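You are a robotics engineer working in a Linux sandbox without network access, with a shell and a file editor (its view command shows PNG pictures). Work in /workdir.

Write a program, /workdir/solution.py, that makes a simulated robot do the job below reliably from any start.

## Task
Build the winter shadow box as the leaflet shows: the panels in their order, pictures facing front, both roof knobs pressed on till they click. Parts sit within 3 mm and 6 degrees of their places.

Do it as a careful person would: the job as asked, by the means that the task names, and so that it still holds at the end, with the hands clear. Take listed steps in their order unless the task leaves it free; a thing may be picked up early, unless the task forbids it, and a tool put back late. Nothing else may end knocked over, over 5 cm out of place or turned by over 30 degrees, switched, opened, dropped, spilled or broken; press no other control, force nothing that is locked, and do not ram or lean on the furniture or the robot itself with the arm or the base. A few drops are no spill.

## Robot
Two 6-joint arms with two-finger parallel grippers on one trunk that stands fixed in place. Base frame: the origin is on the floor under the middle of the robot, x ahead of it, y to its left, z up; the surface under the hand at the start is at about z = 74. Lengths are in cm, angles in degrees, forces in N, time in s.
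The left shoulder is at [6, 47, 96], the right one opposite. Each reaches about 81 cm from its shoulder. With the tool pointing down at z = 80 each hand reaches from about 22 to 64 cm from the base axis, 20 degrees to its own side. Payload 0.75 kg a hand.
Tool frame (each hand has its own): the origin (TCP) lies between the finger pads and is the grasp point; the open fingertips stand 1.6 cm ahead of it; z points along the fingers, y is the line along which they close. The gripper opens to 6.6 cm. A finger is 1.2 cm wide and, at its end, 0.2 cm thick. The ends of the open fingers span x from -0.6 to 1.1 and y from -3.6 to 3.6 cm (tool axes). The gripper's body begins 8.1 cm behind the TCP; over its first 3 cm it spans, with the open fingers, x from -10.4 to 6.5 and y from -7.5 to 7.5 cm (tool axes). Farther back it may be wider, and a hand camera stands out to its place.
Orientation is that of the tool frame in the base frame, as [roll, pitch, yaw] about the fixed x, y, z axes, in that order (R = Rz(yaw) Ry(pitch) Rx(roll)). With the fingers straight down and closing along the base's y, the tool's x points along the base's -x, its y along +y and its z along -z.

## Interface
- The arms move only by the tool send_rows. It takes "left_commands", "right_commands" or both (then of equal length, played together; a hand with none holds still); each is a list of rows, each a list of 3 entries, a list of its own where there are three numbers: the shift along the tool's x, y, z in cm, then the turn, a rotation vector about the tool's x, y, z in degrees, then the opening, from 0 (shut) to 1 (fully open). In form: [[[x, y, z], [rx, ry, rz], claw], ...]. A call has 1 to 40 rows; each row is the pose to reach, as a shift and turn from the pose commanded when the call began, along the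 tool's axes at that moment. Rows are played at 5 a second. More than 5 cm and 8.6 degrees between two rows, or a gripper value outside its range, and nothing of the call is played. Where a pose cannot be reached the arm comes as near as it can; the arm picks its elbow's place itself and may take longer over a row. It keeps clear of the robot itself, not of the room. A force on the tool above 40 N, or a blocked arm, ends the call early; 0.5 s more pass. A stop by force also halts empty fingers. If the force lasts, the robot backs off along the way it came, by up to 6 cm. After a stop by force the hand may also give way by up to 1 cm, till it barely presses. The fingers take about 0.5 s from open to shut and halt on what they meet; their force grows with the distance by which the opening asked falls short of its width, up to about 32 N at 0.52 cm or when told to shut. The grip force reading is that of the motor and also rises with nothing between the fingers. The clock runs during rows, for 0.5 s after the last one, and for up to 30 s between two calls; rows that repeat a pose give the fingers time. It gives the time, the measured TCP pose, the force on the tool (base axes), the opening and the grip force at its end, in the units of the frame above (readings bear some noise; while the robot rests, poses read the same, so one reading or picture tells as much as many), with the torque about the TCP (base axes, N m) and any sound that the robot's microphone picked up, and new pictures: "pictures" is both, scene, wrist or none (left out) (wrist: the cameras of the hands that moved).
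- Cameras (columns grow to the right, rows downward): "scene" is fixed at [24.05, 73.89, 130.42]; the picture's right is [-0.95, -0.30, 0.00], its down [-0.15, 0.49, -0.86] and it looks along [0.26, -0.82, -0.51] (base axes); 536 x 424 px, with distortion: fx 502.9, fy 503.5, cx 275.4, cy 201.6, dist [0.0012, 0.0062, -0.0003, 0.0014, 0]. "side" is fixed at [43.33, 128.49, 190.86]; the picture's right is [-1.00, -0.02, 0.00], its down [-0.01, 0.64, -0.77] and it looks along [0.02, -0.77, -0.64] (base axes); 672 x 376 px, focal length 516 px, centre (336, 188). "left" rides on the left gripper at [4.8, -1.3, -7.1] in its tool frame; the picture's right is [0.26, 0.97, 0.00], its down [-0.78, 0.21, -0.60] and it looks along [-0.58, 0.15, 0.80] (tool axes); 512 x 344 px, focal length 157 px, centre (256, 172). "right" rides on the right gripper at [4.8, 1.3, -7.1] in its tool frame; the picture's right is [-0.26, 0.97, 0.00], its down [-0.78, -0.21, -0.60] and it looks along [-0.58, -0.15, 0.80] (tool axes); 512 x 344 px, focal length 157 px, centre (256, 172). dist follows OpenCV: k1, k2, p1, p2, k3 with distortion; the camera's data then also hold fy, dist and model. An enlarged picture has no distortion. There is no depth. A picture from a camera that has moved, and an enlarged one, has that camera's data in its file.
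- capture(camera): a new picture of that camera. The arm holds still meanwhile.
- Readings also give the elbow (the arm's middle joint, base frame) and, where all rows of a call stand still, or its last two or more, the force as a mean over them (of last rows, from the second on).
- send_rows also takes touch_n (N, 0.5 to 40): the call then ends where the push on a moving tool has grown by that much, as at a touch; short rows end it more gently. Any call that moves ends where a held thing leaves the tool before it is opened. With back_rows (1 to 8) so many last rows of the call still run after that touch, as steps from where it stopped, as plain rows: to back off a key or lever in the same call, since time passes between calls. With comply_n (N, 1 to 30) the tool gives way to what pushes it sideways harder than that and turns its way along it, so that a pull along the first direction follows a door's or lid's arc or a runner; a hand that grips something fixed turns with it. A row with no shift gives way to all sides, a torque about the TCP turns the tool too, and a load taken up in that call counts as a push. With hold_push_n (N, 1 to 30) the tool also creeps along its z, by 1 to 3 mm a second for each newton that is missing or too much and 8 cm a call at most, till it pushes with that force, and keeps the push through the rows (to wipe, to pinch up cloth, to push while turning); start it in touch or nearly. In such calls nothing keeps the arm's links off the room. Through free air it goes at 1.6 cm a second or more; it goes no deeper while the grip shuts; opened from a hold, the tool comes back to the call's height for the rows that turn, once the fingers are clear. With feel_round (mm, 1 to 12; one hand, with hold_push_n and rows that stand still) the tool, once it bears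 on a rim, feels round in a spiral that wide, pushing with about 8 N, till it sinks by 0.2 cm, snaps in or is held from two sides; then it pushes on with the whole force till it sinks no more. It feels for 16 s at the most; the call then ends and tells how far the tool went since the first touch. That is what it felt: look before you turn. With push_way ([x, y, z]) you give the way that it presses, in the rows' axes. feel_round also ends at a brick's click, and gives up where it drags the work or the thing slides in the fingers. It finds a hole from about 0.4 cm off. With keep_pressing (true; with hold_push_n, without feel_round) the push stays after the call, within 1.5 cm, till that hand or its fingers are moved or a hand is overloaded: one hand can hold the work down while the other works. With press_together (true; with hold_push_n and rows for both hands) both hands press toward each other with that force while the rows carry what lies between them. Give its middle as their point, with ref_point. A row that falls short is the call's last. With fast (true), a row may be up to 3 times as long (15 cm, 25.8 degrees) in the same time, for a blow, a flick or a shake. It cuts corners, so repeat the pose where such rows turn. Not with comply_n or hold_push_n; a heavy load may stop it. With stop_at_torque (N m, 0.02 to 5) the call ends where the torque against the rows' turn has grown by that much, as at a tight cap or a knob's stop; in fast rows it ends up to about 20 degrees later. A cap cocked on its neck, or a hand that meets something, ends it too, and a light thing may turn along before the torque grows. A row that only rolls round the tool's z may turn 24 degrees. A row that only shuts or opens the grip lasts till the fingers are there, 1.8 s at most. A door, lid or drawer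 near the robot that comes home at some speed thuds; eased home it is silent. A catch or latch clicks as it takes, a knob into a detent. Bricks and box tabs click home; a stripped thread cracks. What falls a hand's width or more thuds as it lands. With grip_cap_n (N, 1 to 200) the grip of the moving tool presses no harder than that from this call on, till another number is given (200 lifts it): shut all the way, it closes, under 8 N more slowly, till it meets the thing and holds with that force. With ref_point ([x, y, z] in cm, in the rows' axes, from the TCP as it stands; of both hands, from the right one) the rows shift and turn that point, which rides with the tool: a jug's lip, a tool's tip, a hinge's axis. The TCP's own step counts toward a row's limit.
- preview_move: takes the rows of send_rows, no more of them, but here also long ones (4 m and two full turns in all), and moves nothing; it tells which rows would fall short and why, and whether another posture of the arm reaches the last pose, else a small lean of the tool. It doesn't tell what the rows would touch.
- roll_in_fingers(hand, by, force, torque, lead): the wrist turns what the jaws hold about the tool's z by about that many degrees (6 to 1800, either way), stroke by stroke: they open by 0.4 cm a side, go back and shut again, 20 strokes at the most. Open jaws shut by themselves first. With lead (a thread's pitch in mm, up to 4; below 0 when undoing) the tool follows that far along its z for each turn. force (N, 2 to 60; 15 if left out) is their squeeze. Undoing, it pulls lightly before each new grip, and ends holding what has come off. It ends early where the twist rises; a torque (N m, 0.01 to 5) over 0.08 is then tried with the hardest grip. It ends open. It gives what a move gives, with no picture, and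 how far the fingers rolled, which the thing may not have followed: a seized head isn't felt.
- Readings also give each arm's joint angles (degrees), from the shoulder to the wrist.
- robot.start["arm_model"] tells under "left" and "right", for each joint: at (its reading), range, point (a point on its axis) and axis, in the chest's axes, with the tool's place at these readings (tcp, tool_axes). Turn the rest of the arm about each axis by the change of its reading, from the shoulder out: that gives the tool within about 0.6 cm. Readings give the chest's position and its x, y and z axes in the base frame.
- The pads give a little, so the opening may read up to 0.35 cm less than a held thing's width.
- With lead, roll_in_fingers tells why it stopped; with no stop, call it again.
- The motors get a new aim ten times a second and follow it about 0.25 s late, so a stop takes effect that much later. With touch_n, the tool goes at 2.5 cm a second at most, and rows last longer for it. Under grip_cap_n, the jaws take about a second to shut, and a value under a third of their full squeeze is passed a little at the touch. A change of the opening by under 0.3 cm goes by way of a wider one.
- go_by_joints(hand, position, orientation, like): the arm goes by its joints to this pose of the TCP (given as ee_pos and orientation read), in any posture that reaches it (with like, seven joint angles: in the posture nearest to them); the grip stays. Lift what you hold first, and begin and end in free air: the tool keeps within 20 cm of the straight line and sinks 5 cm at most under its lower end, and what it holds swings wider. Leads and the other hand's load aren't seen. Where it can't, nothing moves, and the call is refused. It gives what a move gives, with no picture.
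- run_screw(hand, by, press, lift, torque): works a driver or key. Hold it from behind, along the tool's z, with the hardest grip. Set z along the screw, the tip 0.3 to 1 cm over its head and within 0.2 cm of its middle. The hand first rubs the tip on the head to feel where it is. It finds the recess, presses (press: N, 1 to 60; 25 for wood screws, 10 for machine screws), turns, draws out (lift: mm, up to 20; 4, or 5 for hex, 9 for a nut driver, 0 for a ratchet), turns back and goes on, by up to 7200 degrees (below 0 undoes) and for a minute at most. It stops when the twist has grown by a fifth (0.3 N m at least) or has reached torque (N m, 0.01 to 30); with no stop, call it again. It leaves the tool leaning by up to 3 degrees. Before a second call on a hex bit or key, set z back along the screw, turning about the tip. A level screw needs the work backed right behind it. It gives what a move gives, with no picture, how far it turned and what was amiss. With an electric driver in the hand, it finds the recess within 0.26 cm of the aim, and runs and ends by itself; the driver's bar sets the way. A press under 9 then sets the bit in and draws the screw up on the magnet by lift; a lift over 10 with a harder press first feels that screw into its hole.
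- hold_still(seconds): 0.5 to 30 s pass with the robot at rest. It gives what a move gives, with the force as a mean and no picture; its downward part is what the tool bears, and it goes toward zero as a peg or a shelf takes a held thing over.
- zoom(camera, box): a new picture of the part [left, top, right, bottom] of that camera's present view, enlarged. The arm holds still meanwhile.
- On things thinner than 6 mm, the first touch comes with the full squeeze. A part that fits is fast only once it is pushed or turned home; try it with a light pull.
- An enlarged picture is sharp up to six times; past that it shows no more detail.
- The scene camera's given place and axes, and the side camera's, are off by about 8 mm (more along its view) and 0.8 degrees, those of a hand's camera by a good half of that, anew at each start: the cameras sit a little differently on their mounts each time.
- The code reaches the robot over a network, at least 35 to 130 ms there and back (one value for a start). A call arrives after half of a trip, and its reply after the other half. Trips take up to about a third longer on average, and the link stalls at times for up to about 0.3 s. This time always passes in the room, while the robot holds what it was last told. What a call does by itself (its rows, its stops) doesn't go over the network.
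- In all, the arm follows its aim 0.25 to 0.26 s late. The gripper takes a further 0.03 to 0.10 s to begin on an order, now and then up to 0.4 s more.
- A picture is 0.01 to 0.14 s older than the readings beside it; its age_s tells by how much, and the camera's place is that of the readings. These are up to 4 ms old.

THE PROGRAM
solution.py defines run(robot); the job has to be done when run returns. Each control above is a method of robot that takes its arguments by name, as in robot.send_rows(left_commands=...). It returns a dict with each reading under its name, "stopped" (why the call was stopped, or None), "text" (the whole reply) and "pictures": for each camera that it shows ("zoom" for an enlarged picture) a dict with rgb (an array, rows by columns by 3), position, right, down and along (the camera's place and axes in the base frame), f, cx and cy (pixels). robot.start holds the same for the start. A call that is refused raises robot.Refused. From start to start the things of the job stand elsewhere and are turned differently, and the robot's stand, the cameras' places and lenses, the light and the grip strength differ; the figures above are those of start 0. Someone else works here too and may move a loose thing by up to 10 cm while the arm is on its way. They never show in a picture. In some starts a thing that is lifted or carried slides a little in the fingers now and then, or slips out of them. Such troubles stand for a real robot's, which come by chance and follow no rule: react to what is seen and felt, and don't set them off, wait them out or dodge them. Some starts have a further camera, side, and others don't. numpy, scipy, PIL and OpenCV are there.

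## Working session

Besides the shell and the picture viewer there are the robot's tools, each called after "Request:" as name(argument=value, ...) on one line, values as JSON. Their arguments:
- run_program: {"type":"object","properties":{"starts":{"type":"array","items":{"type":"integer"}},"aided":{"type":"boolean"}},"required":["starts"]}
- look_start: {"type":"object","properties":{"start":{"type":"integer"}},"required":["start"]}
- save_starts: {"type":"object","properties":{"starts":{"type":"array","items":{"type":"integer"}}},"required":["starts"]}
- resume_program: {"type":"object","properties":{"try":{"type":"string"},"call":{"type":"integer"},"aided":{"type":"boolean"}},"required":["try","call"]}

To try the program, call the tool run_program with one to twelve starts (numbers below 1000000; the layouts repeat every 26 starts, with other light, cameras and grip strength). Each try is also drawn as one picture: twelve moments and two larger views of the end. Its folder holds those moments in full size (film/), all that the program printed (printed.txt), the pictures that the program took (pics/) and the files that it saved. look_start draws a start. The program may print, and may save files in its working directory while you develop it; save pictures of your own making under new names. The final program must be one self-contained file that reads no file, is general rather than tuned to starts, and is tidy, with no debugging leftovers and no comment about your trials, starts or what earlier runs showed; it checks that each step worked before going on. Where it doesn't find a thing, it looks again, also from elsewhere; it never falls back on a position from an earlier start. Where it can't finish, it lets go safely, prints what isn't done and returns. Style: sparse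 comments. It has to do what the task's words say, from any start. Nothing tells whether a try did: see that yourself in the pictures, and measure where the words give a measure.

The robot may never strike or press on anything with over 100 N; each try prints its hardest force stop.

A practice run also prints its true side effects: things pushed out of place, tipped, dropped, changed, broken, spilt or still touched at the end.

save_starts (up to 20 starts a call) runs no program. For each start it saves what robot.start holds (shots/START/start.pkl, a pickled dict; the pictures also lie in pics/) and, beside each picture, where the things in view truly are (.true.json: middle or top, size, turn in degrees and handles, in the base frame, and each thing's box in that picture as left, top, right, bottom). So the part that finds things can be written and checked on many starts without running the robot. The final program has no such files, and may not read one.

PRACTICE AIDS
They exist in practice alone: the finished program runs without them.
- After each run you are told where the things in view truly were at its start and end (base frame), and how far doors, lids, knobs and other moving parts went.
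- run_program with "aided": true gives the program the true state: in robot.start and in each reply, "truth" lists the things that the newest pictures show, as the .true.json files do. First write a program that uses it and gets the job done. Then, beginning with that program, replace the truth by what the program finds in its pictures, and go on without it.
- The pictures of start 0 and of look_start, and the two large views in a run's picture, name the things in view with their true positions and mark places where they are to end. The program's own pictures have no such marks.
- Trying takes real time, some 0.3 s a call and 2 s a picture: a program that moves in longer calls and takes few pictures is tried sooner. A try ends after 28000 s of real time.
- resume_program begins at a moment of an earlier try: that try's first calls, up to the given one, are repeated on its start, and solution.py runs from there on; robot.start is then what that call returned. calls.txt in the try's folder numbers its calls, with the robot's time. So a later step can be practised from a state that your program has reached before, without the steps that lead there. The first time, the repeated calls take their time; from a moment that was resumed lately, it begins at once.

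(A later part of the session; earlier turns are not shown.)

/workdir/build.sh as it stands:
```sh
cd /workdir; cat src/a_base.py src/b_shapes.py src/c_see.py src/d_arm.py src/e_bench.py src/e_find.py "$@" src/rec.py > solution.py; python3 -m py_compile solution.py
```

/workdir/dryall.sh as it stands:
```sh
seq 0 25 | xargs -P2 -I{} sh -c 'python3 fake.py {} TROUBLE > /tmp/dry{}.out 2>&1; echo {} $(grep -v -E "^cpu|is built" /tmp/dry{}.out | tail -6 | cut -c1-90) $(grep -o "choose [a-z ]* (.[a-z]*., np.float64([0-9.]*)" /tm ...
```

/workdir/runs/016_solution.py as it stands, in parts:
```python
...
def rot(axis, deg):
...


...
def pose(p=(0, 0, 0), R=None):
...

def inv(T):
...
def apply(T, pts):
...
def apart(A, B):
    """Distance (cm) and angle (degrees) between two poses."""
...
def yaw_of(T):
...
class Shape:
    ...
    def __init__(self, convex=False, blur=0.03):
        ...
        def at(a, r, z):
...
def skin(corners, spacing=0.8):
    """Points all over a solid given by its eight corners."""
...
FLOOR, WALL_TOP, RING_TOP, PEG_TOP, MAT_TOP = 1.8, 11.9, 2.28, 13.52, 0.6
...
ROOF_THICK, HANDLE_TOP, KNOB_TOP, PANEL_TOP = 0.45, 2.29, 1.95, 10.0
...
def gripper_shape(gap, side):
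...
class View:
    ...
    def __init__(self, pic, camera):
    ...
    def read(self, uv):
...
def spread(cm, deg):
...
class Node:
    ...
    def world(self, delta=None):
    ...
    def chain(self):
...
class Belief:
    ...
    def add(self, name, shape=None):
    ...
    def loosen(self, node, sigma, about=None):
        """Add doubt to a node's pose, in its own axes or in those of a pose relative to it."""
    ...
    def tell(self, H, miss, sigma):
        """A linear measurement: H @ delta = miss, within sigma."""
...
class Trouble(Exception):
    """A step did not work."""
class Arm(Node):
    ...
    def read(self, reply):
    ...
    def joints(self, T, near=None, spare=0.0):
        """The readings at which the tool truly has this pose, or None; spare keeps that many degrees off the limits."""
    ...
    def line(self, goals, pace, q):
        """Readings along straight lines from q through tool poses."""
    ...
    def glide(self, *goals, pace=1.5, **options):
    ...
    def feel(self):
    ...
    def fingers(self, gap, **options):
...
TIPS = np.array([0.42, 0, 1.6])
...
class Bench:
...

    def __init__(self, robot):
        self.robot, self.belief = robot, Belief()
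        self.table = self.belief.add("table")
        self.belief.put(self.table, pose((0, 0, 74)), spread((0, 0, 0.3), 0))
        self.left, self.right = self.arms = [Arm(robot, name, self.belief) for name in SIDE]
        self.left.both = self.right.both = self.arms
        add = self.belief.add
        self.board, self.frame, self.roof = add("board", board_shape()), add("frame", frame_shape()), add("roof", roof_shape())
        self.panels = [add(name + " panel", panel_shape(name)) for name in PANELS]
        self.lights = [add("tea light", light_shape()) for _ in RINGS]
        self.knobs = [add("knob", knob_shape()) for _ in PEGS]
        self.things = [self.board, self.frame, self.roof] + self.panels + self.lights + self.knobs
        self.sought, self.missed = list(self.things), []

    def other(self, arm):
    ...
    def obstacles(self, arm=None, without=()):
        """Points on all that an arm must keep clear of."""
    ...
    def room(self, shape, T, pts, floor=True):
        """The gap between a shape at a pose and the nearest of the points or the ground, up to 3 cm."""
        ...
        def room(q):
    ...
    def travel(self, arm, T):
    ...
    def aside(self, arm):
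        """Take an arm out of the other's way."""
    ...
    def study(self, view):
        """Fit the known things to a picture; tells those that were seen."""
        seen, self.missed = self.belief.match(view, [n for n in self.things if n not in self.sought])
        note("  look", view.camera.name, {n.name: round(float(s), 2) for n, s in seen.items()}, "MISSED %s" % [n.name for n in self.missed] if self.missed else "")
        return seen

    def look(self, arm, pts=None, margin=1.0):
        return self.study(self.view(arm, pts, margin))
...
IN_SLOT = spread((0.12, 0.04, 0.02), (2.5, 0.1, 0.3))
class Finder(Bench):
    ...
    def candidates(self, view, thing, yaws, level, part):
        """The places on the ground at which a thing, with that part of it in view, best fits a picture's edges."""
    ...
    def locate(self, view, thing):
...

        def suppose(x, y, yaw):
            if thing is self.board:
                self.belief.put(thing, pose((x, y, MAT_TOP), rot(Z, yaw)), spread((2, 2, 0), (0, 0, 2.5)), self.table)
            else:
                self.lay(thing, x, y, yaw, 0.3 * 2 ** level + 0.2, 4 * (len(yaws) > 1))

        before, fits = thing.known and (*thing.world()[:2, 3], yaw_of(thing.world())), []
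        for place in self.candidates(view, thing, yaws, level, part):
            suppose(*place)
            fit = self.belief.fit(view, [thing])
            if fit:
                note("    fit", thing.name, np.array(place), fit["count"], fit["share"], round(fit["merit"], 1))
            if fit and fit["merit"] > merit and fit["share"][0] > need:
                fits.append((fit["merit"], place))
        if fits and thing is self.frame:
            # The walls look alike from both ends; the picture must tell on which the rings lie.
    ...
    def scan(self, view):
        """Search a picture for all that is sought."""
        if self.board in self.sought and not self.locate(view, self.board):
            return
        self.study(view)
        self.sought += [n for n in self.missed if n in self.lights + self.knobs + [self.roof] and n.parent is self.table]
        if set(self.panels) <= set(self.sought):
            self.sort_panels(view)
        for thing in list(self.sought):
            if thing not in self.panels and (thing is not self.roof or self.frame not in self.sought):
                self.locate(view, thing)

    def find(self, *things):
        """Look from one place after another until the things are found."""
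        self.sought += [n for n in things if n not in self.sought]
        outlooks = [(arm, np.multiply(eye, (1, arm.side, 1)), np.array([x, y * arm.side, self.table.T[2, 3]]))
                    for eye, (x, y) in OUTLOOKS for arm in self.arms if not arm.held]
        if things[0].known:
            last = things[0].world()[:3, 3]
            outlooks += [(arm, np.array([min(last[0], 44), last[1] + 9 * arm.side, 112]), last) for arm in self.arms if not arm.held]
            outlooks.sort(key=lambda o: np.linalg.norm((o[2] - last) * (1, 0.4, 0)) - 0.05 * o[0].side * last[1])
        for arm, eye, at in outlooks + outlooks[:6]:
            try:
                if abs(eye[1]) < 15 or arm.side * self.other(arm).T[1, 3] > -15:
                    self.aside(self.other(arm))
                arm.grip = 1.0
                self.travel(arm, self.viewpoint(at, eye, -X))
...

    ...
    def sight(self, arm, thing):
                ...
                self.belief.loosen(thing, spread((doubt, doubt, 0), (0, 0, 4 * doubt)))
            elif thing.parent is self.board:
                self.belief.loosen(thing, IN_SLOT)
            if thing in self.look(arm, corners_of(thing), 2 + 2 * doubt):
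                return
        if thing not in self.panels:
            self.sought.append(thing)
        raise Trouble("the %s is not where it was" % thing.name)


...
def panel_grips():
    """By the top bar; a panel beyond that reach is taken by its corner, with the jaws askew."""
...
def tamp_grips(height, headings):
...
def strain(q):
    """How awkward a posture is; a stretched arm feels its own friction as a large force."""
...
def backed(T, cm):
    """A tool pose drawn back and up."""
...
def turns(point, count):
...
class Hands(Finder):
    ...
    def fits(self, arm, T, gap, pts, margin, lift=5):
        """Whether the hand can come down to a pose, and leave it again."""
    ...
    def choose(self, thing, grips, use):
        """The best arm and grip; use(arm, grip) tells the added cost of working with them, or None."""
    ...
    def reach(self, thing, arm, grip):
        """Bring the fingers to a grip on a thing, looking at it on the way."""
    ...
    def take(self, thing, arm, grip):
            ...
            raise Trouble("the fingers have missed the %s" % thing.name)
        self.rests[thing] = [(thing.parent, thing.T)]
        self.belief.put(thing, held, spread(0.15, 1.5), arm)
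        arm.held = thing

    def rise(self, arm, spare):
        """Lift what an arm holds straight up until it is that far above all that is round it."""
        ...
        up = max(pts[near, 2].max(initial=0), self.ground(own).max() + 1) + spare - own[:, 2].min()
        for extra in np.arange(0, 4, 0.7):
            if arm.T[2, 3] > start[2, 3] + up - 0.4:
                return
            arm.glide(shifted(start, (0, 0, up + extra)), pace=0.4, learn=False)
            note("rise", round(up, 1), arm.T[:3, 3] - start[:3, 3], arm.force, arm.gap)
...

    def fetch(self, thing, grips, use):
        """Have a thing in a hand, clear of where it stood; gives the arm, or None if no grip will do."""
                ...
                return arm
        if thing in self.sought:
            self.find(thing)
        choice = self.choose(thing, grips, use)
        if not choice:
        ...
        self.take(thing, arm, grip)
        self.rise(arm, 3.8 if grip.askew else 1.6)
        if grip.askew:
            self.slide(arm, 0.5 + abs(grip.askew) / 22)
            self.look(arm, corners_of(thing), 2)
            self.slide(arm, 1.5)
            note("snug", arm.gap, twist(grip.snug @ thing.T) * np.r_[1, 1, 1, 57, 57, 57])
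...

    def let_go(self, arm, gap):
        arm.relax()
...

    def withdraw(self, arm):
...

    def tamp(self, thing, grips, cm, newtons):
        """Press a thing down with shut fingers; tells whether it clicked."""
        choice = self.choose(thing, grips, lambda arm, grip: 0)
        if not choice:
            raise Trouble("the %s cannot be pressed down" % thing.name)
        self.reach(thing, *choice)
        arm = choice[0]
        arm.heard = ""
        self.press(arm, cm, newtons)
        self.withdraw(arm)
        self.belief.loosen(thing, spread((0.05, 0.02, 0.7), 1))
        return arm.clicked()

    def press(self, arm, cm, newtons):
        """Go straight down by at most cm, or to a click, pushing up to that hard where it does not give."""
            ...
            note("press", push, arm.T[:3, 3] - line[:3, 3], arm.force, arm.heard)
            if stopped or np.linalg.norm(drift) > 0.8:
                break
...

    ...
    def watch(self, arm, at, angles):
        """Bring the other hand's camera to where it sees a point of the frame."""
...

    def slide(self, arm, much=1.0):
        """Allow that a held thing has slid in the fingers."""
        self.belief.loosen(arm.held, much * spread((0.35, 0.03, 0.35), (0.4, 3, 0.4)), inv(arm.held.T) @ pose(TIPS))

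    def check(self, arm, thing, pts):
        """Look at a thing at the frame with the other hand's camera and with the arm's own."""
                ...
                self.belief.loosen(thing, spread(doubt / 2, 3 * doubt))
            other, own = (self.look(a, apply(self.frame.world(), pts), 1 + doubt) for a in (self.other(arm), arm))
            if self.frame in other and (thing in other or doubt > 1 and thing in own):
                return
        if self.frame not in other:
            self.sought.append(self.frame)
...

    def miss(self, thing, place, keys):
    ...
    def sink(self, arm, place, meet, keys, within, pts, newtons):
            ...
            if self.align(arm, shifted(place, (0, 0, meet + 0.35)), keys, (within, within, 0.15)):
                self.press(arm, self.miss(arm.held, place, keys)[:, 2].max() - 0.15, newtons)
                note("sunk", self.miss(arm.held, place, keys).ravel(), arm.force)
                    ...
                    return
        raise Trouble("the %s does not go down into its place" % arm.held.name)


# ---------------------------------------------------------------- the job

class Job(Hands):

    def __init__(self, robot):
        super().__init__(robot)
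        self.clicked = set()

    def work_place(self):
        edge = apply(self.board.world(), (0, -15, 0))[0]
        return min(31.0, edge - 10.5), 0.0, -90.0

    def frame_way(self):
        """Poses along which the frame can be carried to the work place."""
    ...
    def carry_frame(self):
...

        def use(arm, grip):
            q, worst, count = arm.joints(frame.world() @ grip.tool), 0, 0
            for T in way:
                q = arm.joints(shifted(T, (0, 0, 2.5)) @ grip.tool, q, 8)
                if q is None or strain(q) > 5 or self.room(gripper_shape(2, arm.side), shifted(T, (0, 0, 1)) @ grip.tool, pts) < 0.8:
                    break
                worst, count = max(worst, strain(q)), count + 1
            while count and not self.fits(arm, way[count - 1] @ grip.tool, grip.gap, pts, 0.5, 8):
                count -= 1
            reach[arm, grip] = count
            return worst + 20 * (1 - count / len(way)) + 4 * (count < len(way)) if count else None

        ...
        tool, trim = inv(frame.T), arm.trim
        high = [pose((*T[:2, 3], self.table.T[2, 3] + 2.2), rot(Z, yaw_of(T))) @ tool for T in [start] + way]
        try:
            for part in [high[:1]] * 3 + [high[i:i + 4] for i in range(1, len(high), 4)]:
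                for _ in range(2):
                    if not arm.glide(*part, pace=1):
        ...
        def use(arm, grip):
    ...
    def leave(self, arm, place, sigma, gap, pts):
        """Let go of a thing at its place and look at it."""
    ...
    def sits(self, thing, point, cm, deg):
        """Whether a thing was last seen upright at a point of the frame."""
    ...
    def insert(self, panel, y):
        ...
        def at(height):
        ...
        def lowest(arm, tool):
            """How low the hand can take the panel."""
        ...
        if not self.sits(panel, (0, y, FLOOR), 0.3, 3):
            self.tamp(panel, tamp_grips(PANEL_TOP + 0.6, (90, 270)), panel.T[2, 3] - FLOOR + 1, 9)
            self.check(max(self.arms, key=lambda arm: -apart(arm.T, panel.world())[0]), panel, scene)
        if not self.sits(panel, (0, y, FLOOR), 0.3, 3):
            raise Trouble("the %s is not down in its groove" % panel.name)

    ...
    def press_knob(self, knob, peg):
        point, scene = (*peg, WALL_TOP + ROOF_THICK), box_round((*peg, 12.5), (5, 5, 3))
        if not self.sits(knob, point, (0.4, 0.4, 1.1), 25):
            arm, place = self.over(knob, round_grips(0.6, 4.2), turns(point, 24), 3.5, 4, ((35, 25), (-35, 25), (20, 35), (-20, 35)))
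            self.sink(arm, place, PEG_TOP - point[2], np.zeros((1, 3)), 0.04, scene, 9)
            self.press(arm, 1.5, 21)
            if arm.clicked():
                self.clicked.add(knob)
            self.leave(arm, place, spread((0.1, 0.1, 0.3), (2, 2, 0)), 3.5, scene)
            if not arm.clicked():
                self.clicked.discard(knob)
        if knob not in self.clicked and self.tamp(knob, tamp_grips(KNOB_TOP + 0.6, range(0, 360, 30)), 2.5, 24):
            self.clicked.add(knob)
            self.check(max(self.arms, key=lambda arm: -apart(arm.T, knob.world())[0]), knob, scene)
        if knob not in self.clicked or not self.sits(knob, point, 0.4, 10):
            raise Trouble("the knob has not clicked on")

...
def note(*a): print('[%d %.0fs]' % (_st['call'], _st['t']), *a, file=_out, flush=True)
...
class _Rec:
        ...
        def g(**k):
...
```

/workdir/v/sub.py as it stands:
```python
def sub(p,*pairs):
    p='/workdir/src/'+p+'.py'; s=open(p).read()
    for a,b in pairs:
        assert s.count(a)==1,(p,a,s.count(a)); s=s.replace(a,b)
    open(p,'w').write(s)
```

```bash
cd /workdir && mv runs/016_solution.py v/sol016.py && python3 - <<'E'
exec(open('v/sub.py').read())
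sub('e_bench',
('''        self.sought, self.missed = list(self.things), []
''','''        self.sought, self.missed, self.board_missed = list(self.things), [], False
'''),
('''        return seen

    def look(''','''        if self.board in self.missed and self.board_missed:
            self.sought.append(self.board)
        if self.board in (*seen, *self.missed):
            self.board_missed = self.board in self.missed
        return seen

    def slide(self, arm, much=1.0):
        """Allow that a held thing has slid in the fingers."""
        self.belief.loosen(arm.held, much * spread((0.35, 0.03, 0.35), (0.4, 3, 0.4)), inv(arm.held.T) @ pose(TIPS))

    def look('''),
('''[n for n in self.things if n not in self.sought])''','''[n for n in self.things if not set(n.chain()) & set(self.sought)])'''),
)
sub('e_find',
("for place in self.candidates(view, thing, yaws, level, part):","for place in self.candidates(view, thing, yaws, level, part) + [before] * (thing is self.board and thing.known):"),
('''            if thing not in self.panels and (thing''','''            if thing not in self.panels + [self.board] and (thing'''),
('''                self.belief.loosen(thing, IN_SLOT)
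''','''                self.belief.loosen(thing, IN_SLOT)
            elif thing.parent in self.arms:
                self.slide(thing.parent, 2 * doubt)
'''),
('''        if thing not in self.panels:
            self.sought.append(thing)
''','''        if thing.parent is self.board:
            self.sought += [self.board] * (self.board not in self.sought)
        elif thing not in self.panels:
            self.sought.append(thing)
'''),
)
sub('f_job',
('''        self.aside(self.other(arm))
        arm.grip, was''','''        if thing.parent is not self.other(arm):
            self.aside(self.other(arm))
        arm.grip, was'''),
('''        self.rests[thing] = [(thing.parent, thing.T)]
''','''        self.rests[thing] = [] if thing.parent in self.arms else [(thing.parent, thing.T)]
'''),
('''        for extra in np.arange(0, 4, 0.7):
            if arm.T[2, 3] > start[2, 3] + up - 0.4:
                return
''','''        for extra in np.arange(0, 6, 0.7):
            if arm.T[2, 3] > start[2, 3] + up - 0.4 and not (thing in self.panels and 0.3 < arm.gap < 0.7 and extra < 4):
                return
'''),
('''        if thing in self.sought:
            self.find(thing)
        choice''','''        for wanted in (self.board, thing):
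            if wanted in self.sought:
                self.find(wanted)
        choice'''),
('''        self.rise(arm, 3.8 if grip.askew else 1.6)
''','''        if grip.askew:
            self.prise(arm)
        self.rise(arm, 3 if grip.askew else 1.6)
'''),
('''    def fetch(self, thing, grips, use):''','''    def prise(self, arm):
        """A panel held askew binds in its slot and would turn in the fingers, so its far end comes out first."""
        side = np.sign(apply(inv(arm.held.T), TIPS)[0])
        corner = arm.held.world() @ pose((side * 6.4, 0, 0))
        with contextlib.suppress(Trouble):
            arm.glide(corner @ pose(0.8 * Z, rot(Y, 13 * side)) @ inv(corner) @ arm.T, pace=0.4, learn=False)
        note("prise", arm.force, arm.gap)
        arm.feel()

    def fetch(self, thing, grips, use):'''),
('''    def let_go(self, arm, gap):''','''    def hand_over(self, giver, grips, use):
        """Pass a thing to the other hand, which takes it by one of the grips; gives that arm."""
        thing, taker, tool, gap = giver.held, self.other(giver), inv(giver.held.T), min(6.6, round(giver.gap) + 2.5)
        hand = np.concatenate([apply(backed(tool, cm), gripper_shape(gap, giver.side).skin[::2]) for cm in (0, 3, 6)])
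        grips = [g for g in grips if all(self.room(gripper_shape(g.gap, taker.side), backed(g.tool, cm), hand, False) > 0.7 for cm in (0, 3, 6))]
        grips = [(g, g.cost + cost) for g, cost in ((g, use(taker, g.snug)) for g in grips if not g.askew) if cost is not None]
        middle, pts, options = pose(-thing.shape.skin.mean(0)), self.obstacles(None, [thing]), []
        for x, y, (axis, lean) in itertools.product((31, 38), (0, 10, -10), ((X, 0), (X, 35), (X, -35), (Y, 35), (Y, -35))):
            for W in turns((x, y, 99), 24):
                W = W @ pose(R=rot(axis, lean)) @ middle
                qs = [giver.joints(T, spare=4) for T in (W @ tool, backed(W @ tool, 4))]
                for grip, cost in grips if all(q is not None for q in qs) and strain(qs[0]) < 3 else ():
                    q = taker.joints(W @ grip.tool, spare=6)
                    if q is not None:
                        options.append((cost + strain(q) + strain(qs[0]) + abs(lean) / 35, W, grip))
        for cost, W, grip in sorted(options, key=lambda o: o[0]):
            if (min(self.room(giver.shape, W @ tool, pts), self.room(thing.shape, W, pts)) > 2.5
                    and self.fits(taker, W @ grip.tool, grip.gap, np.concatenate([pts, apply(W, hand)]), 0.7, 6)):
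                note("hand over", round(cost, 1), W[:3, 3], W[:3, 2], round(yaw_of(W)), grip.tool[:3, 3], grip.tool[:3, 2])
                self.aside(taker)
                self.travel(giver, W @ tool)
                self.take(thing, taker, grip)
                self.let_go(giver, gap)
                taker.feel()
                return taker
        raise Trouble("the %s cannot be passed to the other hand" % thing.name)

    def let_go(self, arm, gap):'''),
('''    def tamp(self, thing, grips, cm, newtons):
        """Press a thing down with shut fingers; tells whether it clicked."""
        choice = self.choose(thing, grips, lambda arm, grip: 0)
        if not choice:
            raise Trouble("the %s cannot be pressed down" % thing.name)
        self.reach(thing, *choice)
        arm = choice[0]
        arm.heard = ""
        self.press(arm, cm, newtons)
        self.withdraw(arm)
        self.belief.loosen(thing, spread((0.05, 0.02, 0.7), 1))
        return arm.clicked()

''',''),
('''            if stopped or np.linalg.norm(drift) > 0.8:''','''            if stopped or np.linalg.norm(drift) > 0.8 or arm.force[2] > 10 + newtons:'''),
('''    def slide(self, arm, much=1.0):
        """Allow that a held thing has slid in the fingers."""
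        self.belief.loosen(arm.held, much * spread((0.35, 0.03, 0.35), (0.4, 3, 0.4)), inv(arm.held.T) @ pose(TIPS))

''',''),
('''            other, own = (self.look(a, apply(self.frame.world(), pts), 1 + doubt) for a in (self.other(arm), arm))
            if self.frame in other and (thing in other or doubt > 1 and thing in own):
                return
''','''            other = self.look(self.other(arm), apply(self.frame.world(), pts), 1 + doubt)
            covered = arm.held and thing not in self.missed
            own = self.look(arm, apply(self.frame.world(), pts), 1 + doubt)
            if self.frame in other and (thing in other or covered or doubt > 1 and thing in own):
                return
'''),
('''self.miss(arm.held, place, keys)[:, 2].max() - 0.15, newtons)''','''meet + 0.8, newtons)'''),
('''        raise Trouble("the %s does not go down into its place" % arm.held.name)
''','''        raise Trouble("the %s does not go down into its place" % arm.held.name)

    def tamp(self, thing, grips, cm, newtons, pts):
        """Press a thing at the frame down with shut fingers, and look at it."""
        choice = self.choose(thing, grips, lambda arm, grip: 0)
        if not choice:
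            raise Trouble("the %s cannot be pressed down" % thing.name)
        self.reach(thing, *choice)
        arm = choice[0]
        arm.heard = ""
        self.press(arm, cm, newtons)
        self.withdraw(arm)
        self.belief.loosen(thing, spread((0.05, 0.02, 0.7), 1))
        self.watch(arm, pts.mean(0), ((35, 30), (-35, 30), (20, 45), (-20, 45)))
        self.check(arm, thing, pts)
'''),
('''    def __init__(self, robot):
        super().__init__(robot)
        self.clicked = set()

    def work_place''','''    def work_place'''),
('''        high = [pose((*T[:2, 3], self.table.T[2, 3] + 2.2), rot(Z, yaw_of(T))) @ tool for T in [start] + way]
        try:
            for part in [high[:1]] * 3 + [high[i:i + 4] for i in range(1, len(high), 4)]:
''','''        low, high = ([pose((*T[:2, 3], z), rot(Z, yaw_of(T))) @ tool for T in [start] + way] for z in (start[2, 3] + 0.2, self.table.T[2, 3] + 2.2))
        # At full stretch the frame is too heavy to lift, so it slides until it is near enough.
        far = len(list(itertools.takewhile(lambda q: q[2] < math.radians(56), arm.line(low, 99, arm.q))))
        parts = [low[i:min(i + 4, far + 1)] for i in range(1, far + 1, 4)] + [high[far:far + 1]] * 3 + [high[i:i + 4] for i in range(far + 1, len(high), 4)]
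        try:
            for part in filter(None, parts):
'''),
('''        def use(arm, grip):
            qs = [arm.joints(frame.world() @ at(h) @ grip.snug, spare=3) for h in (FLOOR + 3, PEG_TOP + 2)]
            h = None if any(q is None for q in qs) else lowest(arm, grip.snug)
            return h and (h - FLOOR) / 2 + max(map(strain, qs))

        if panel.parent is not frame:
            arm = self.fetch(panel, panel_grips(), use)
            if not arm:
                raise Trouble("the %s cannot be reached" % panel.name)
''','''        def use(arm, tool):
            lean = pose(R=rot(Y, -5 * np.sign(tool[0, 2])))
            places = at(FLOOR + 5), at(WALL_TOP) @ lean, at(WALL_TOP + 4.5) @ lean
            qs = [arm.joints(frame.world() @ place @ tool, spare=3) for place in places]
            h = None if any(q is None for q in qs) else lowest(arm, tool)
            return h and (h - FLOOR) / 2 + max(map(strain, qs))

        if panel.parent is not frame:
            arm = self.fetch(panel, panel_grips(), lambda arm, grip: min(7, use(arm, grip.snug) or 7))
            if not arm:
                raise Trouble("the %s cannot be reached" % panel.name)
            note("use", use(arm, inv(panel.T)))
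            if (use(arm, inv(panel.T)) or 7) >= 7:
                arm = self.hand_over(arm, panel_grips(), use)
'''),
('''            self.tamp(panel, tamp_grips(PANEL_TOP + 0.6, (90, 270)), panel.T[2, 3] - FLOOR + 1, 9)
            self.check(max(self.arms, key=lambda arm: -apart(arm.T, panel.world())[0]), panel, scene)
''','''            self.tamp(panel, tamp_grips(PANEL_TOP + 0.6, (90, 270)), panel.T[2, 3] - FLOOR + 1, 9, scene)
'''),
('''        if not self.sits(knob, point, (0.4, 0.4, 1.1), 25):
''','''        clicked = False
        if not self.sits(knob, point, (0.4, 0.4, 1.1), 25):
'''),
('''            self.press(arm, 1.5, 21)
            if arm.clicked():
                self.clicked.add(knob)
            self.leave(arm, place, spread((0.1, 0.1, 0.3), (2, 2, 0)), 3.5, scene)
            if not arm.clicked():
                self.clicked.discard(knob)
        if knob not in self.clicked and self.tamp(knob, tamp_grips(KNOB_TOP + 0.6, range(0, 360, 30)), 2.5, 24):
            self.clicked.add(knob)
            self.check(max(self.arms, key=lambda arm: -apart(arm.T, knob.world())[0]), knob, scene)
        if knob not in self.clicked or not self.sits(knob, point, 0.4, 10):
''','''            self.press(arm, 1.5, 12)
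            self.leave(arm, place, spread((0.1, 0.1, 0.3), (2, 2, 0)), 3.5, scene)
            clicked = arm.clicked()
        if not clicked:
            # A click between two moves is not heard; then a firm press and the knob's height must tell.
            self.tamp(knob, tamp_grips(KNOB_TOP + 0.6, range(0, 360, 30)), 2.5, 12, scene)
        if not self.sits(knob, point, 0.4 if clicked else 0.3, 10):
'''),
)
E
grep -n "side = -np.sign\|side = panel\|-np.sign(arm.held.T" src/f_job.py
sh build.sh src/f_job.py; sh dryall.sh; grep -h "hand over\|^.* use" /tmp/dry*/notes.txt | awk '/hand over/ || $NF=="None" || $NF>4' | cut -c1-170
```

```text
508:        panel, side = arm.held, -np.sign(arm.held.T[2, 0])
0 7.1;1 7.1;2 7.1;3 7.3;4 7.1;5 15.8;6 7.9;7 7.1;8 7.1;9 7.1;10 7.6;11 7.9;12 11.4;13 7.1;14 9.3;15 13.8;16 13.2;17 7.0;18 7.2;19 7.1;20 7.1;21 7.1;22 7.1;23 11.2;24 7.8;25 8.3;
```

```bash
cd /workdir && ls && wc -l src/*.py solution.py && cat build.sh
```

```text
__pycache__
bak
build.sh
dev.py
dryall.sh
fake.py
geo.py
mont.py
nn.sh
pics
rd.py
replay.py
runs
shots
solution.py
src
st.sh
start0
t1.py
t10.py
t11.py
t12.py
t13.py
t14.py
t15.py
t16.py
t17.py
t18.py
t2.py
t3.py
t4.py
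t5.py
t6.py
t7.py
t8.py
t9.py
tab.py
tf.py
v
    72 src/a_base.py
   219 src/b_shapes.py
   349 src/c_see.py
   225 src/d_arm.py
   188 src/e_bench.py
   177 src/e_find.py
   675 src/f_job.py
    66 src/rec.py
    40 src/x_exp2.py
    27 src/x_explore.py
    11 src/x_survey.py
    18 src/x_truth.py
  1971 solution.py
  4038 total
cd /workdir; cat src/a_base.py src/b_shapes.py src/c_see.py src/d_arm.py src/e_bench.py src/e_find.py "$@" src/rec.py > solution.py; python3 -m py_compile solution.py
```

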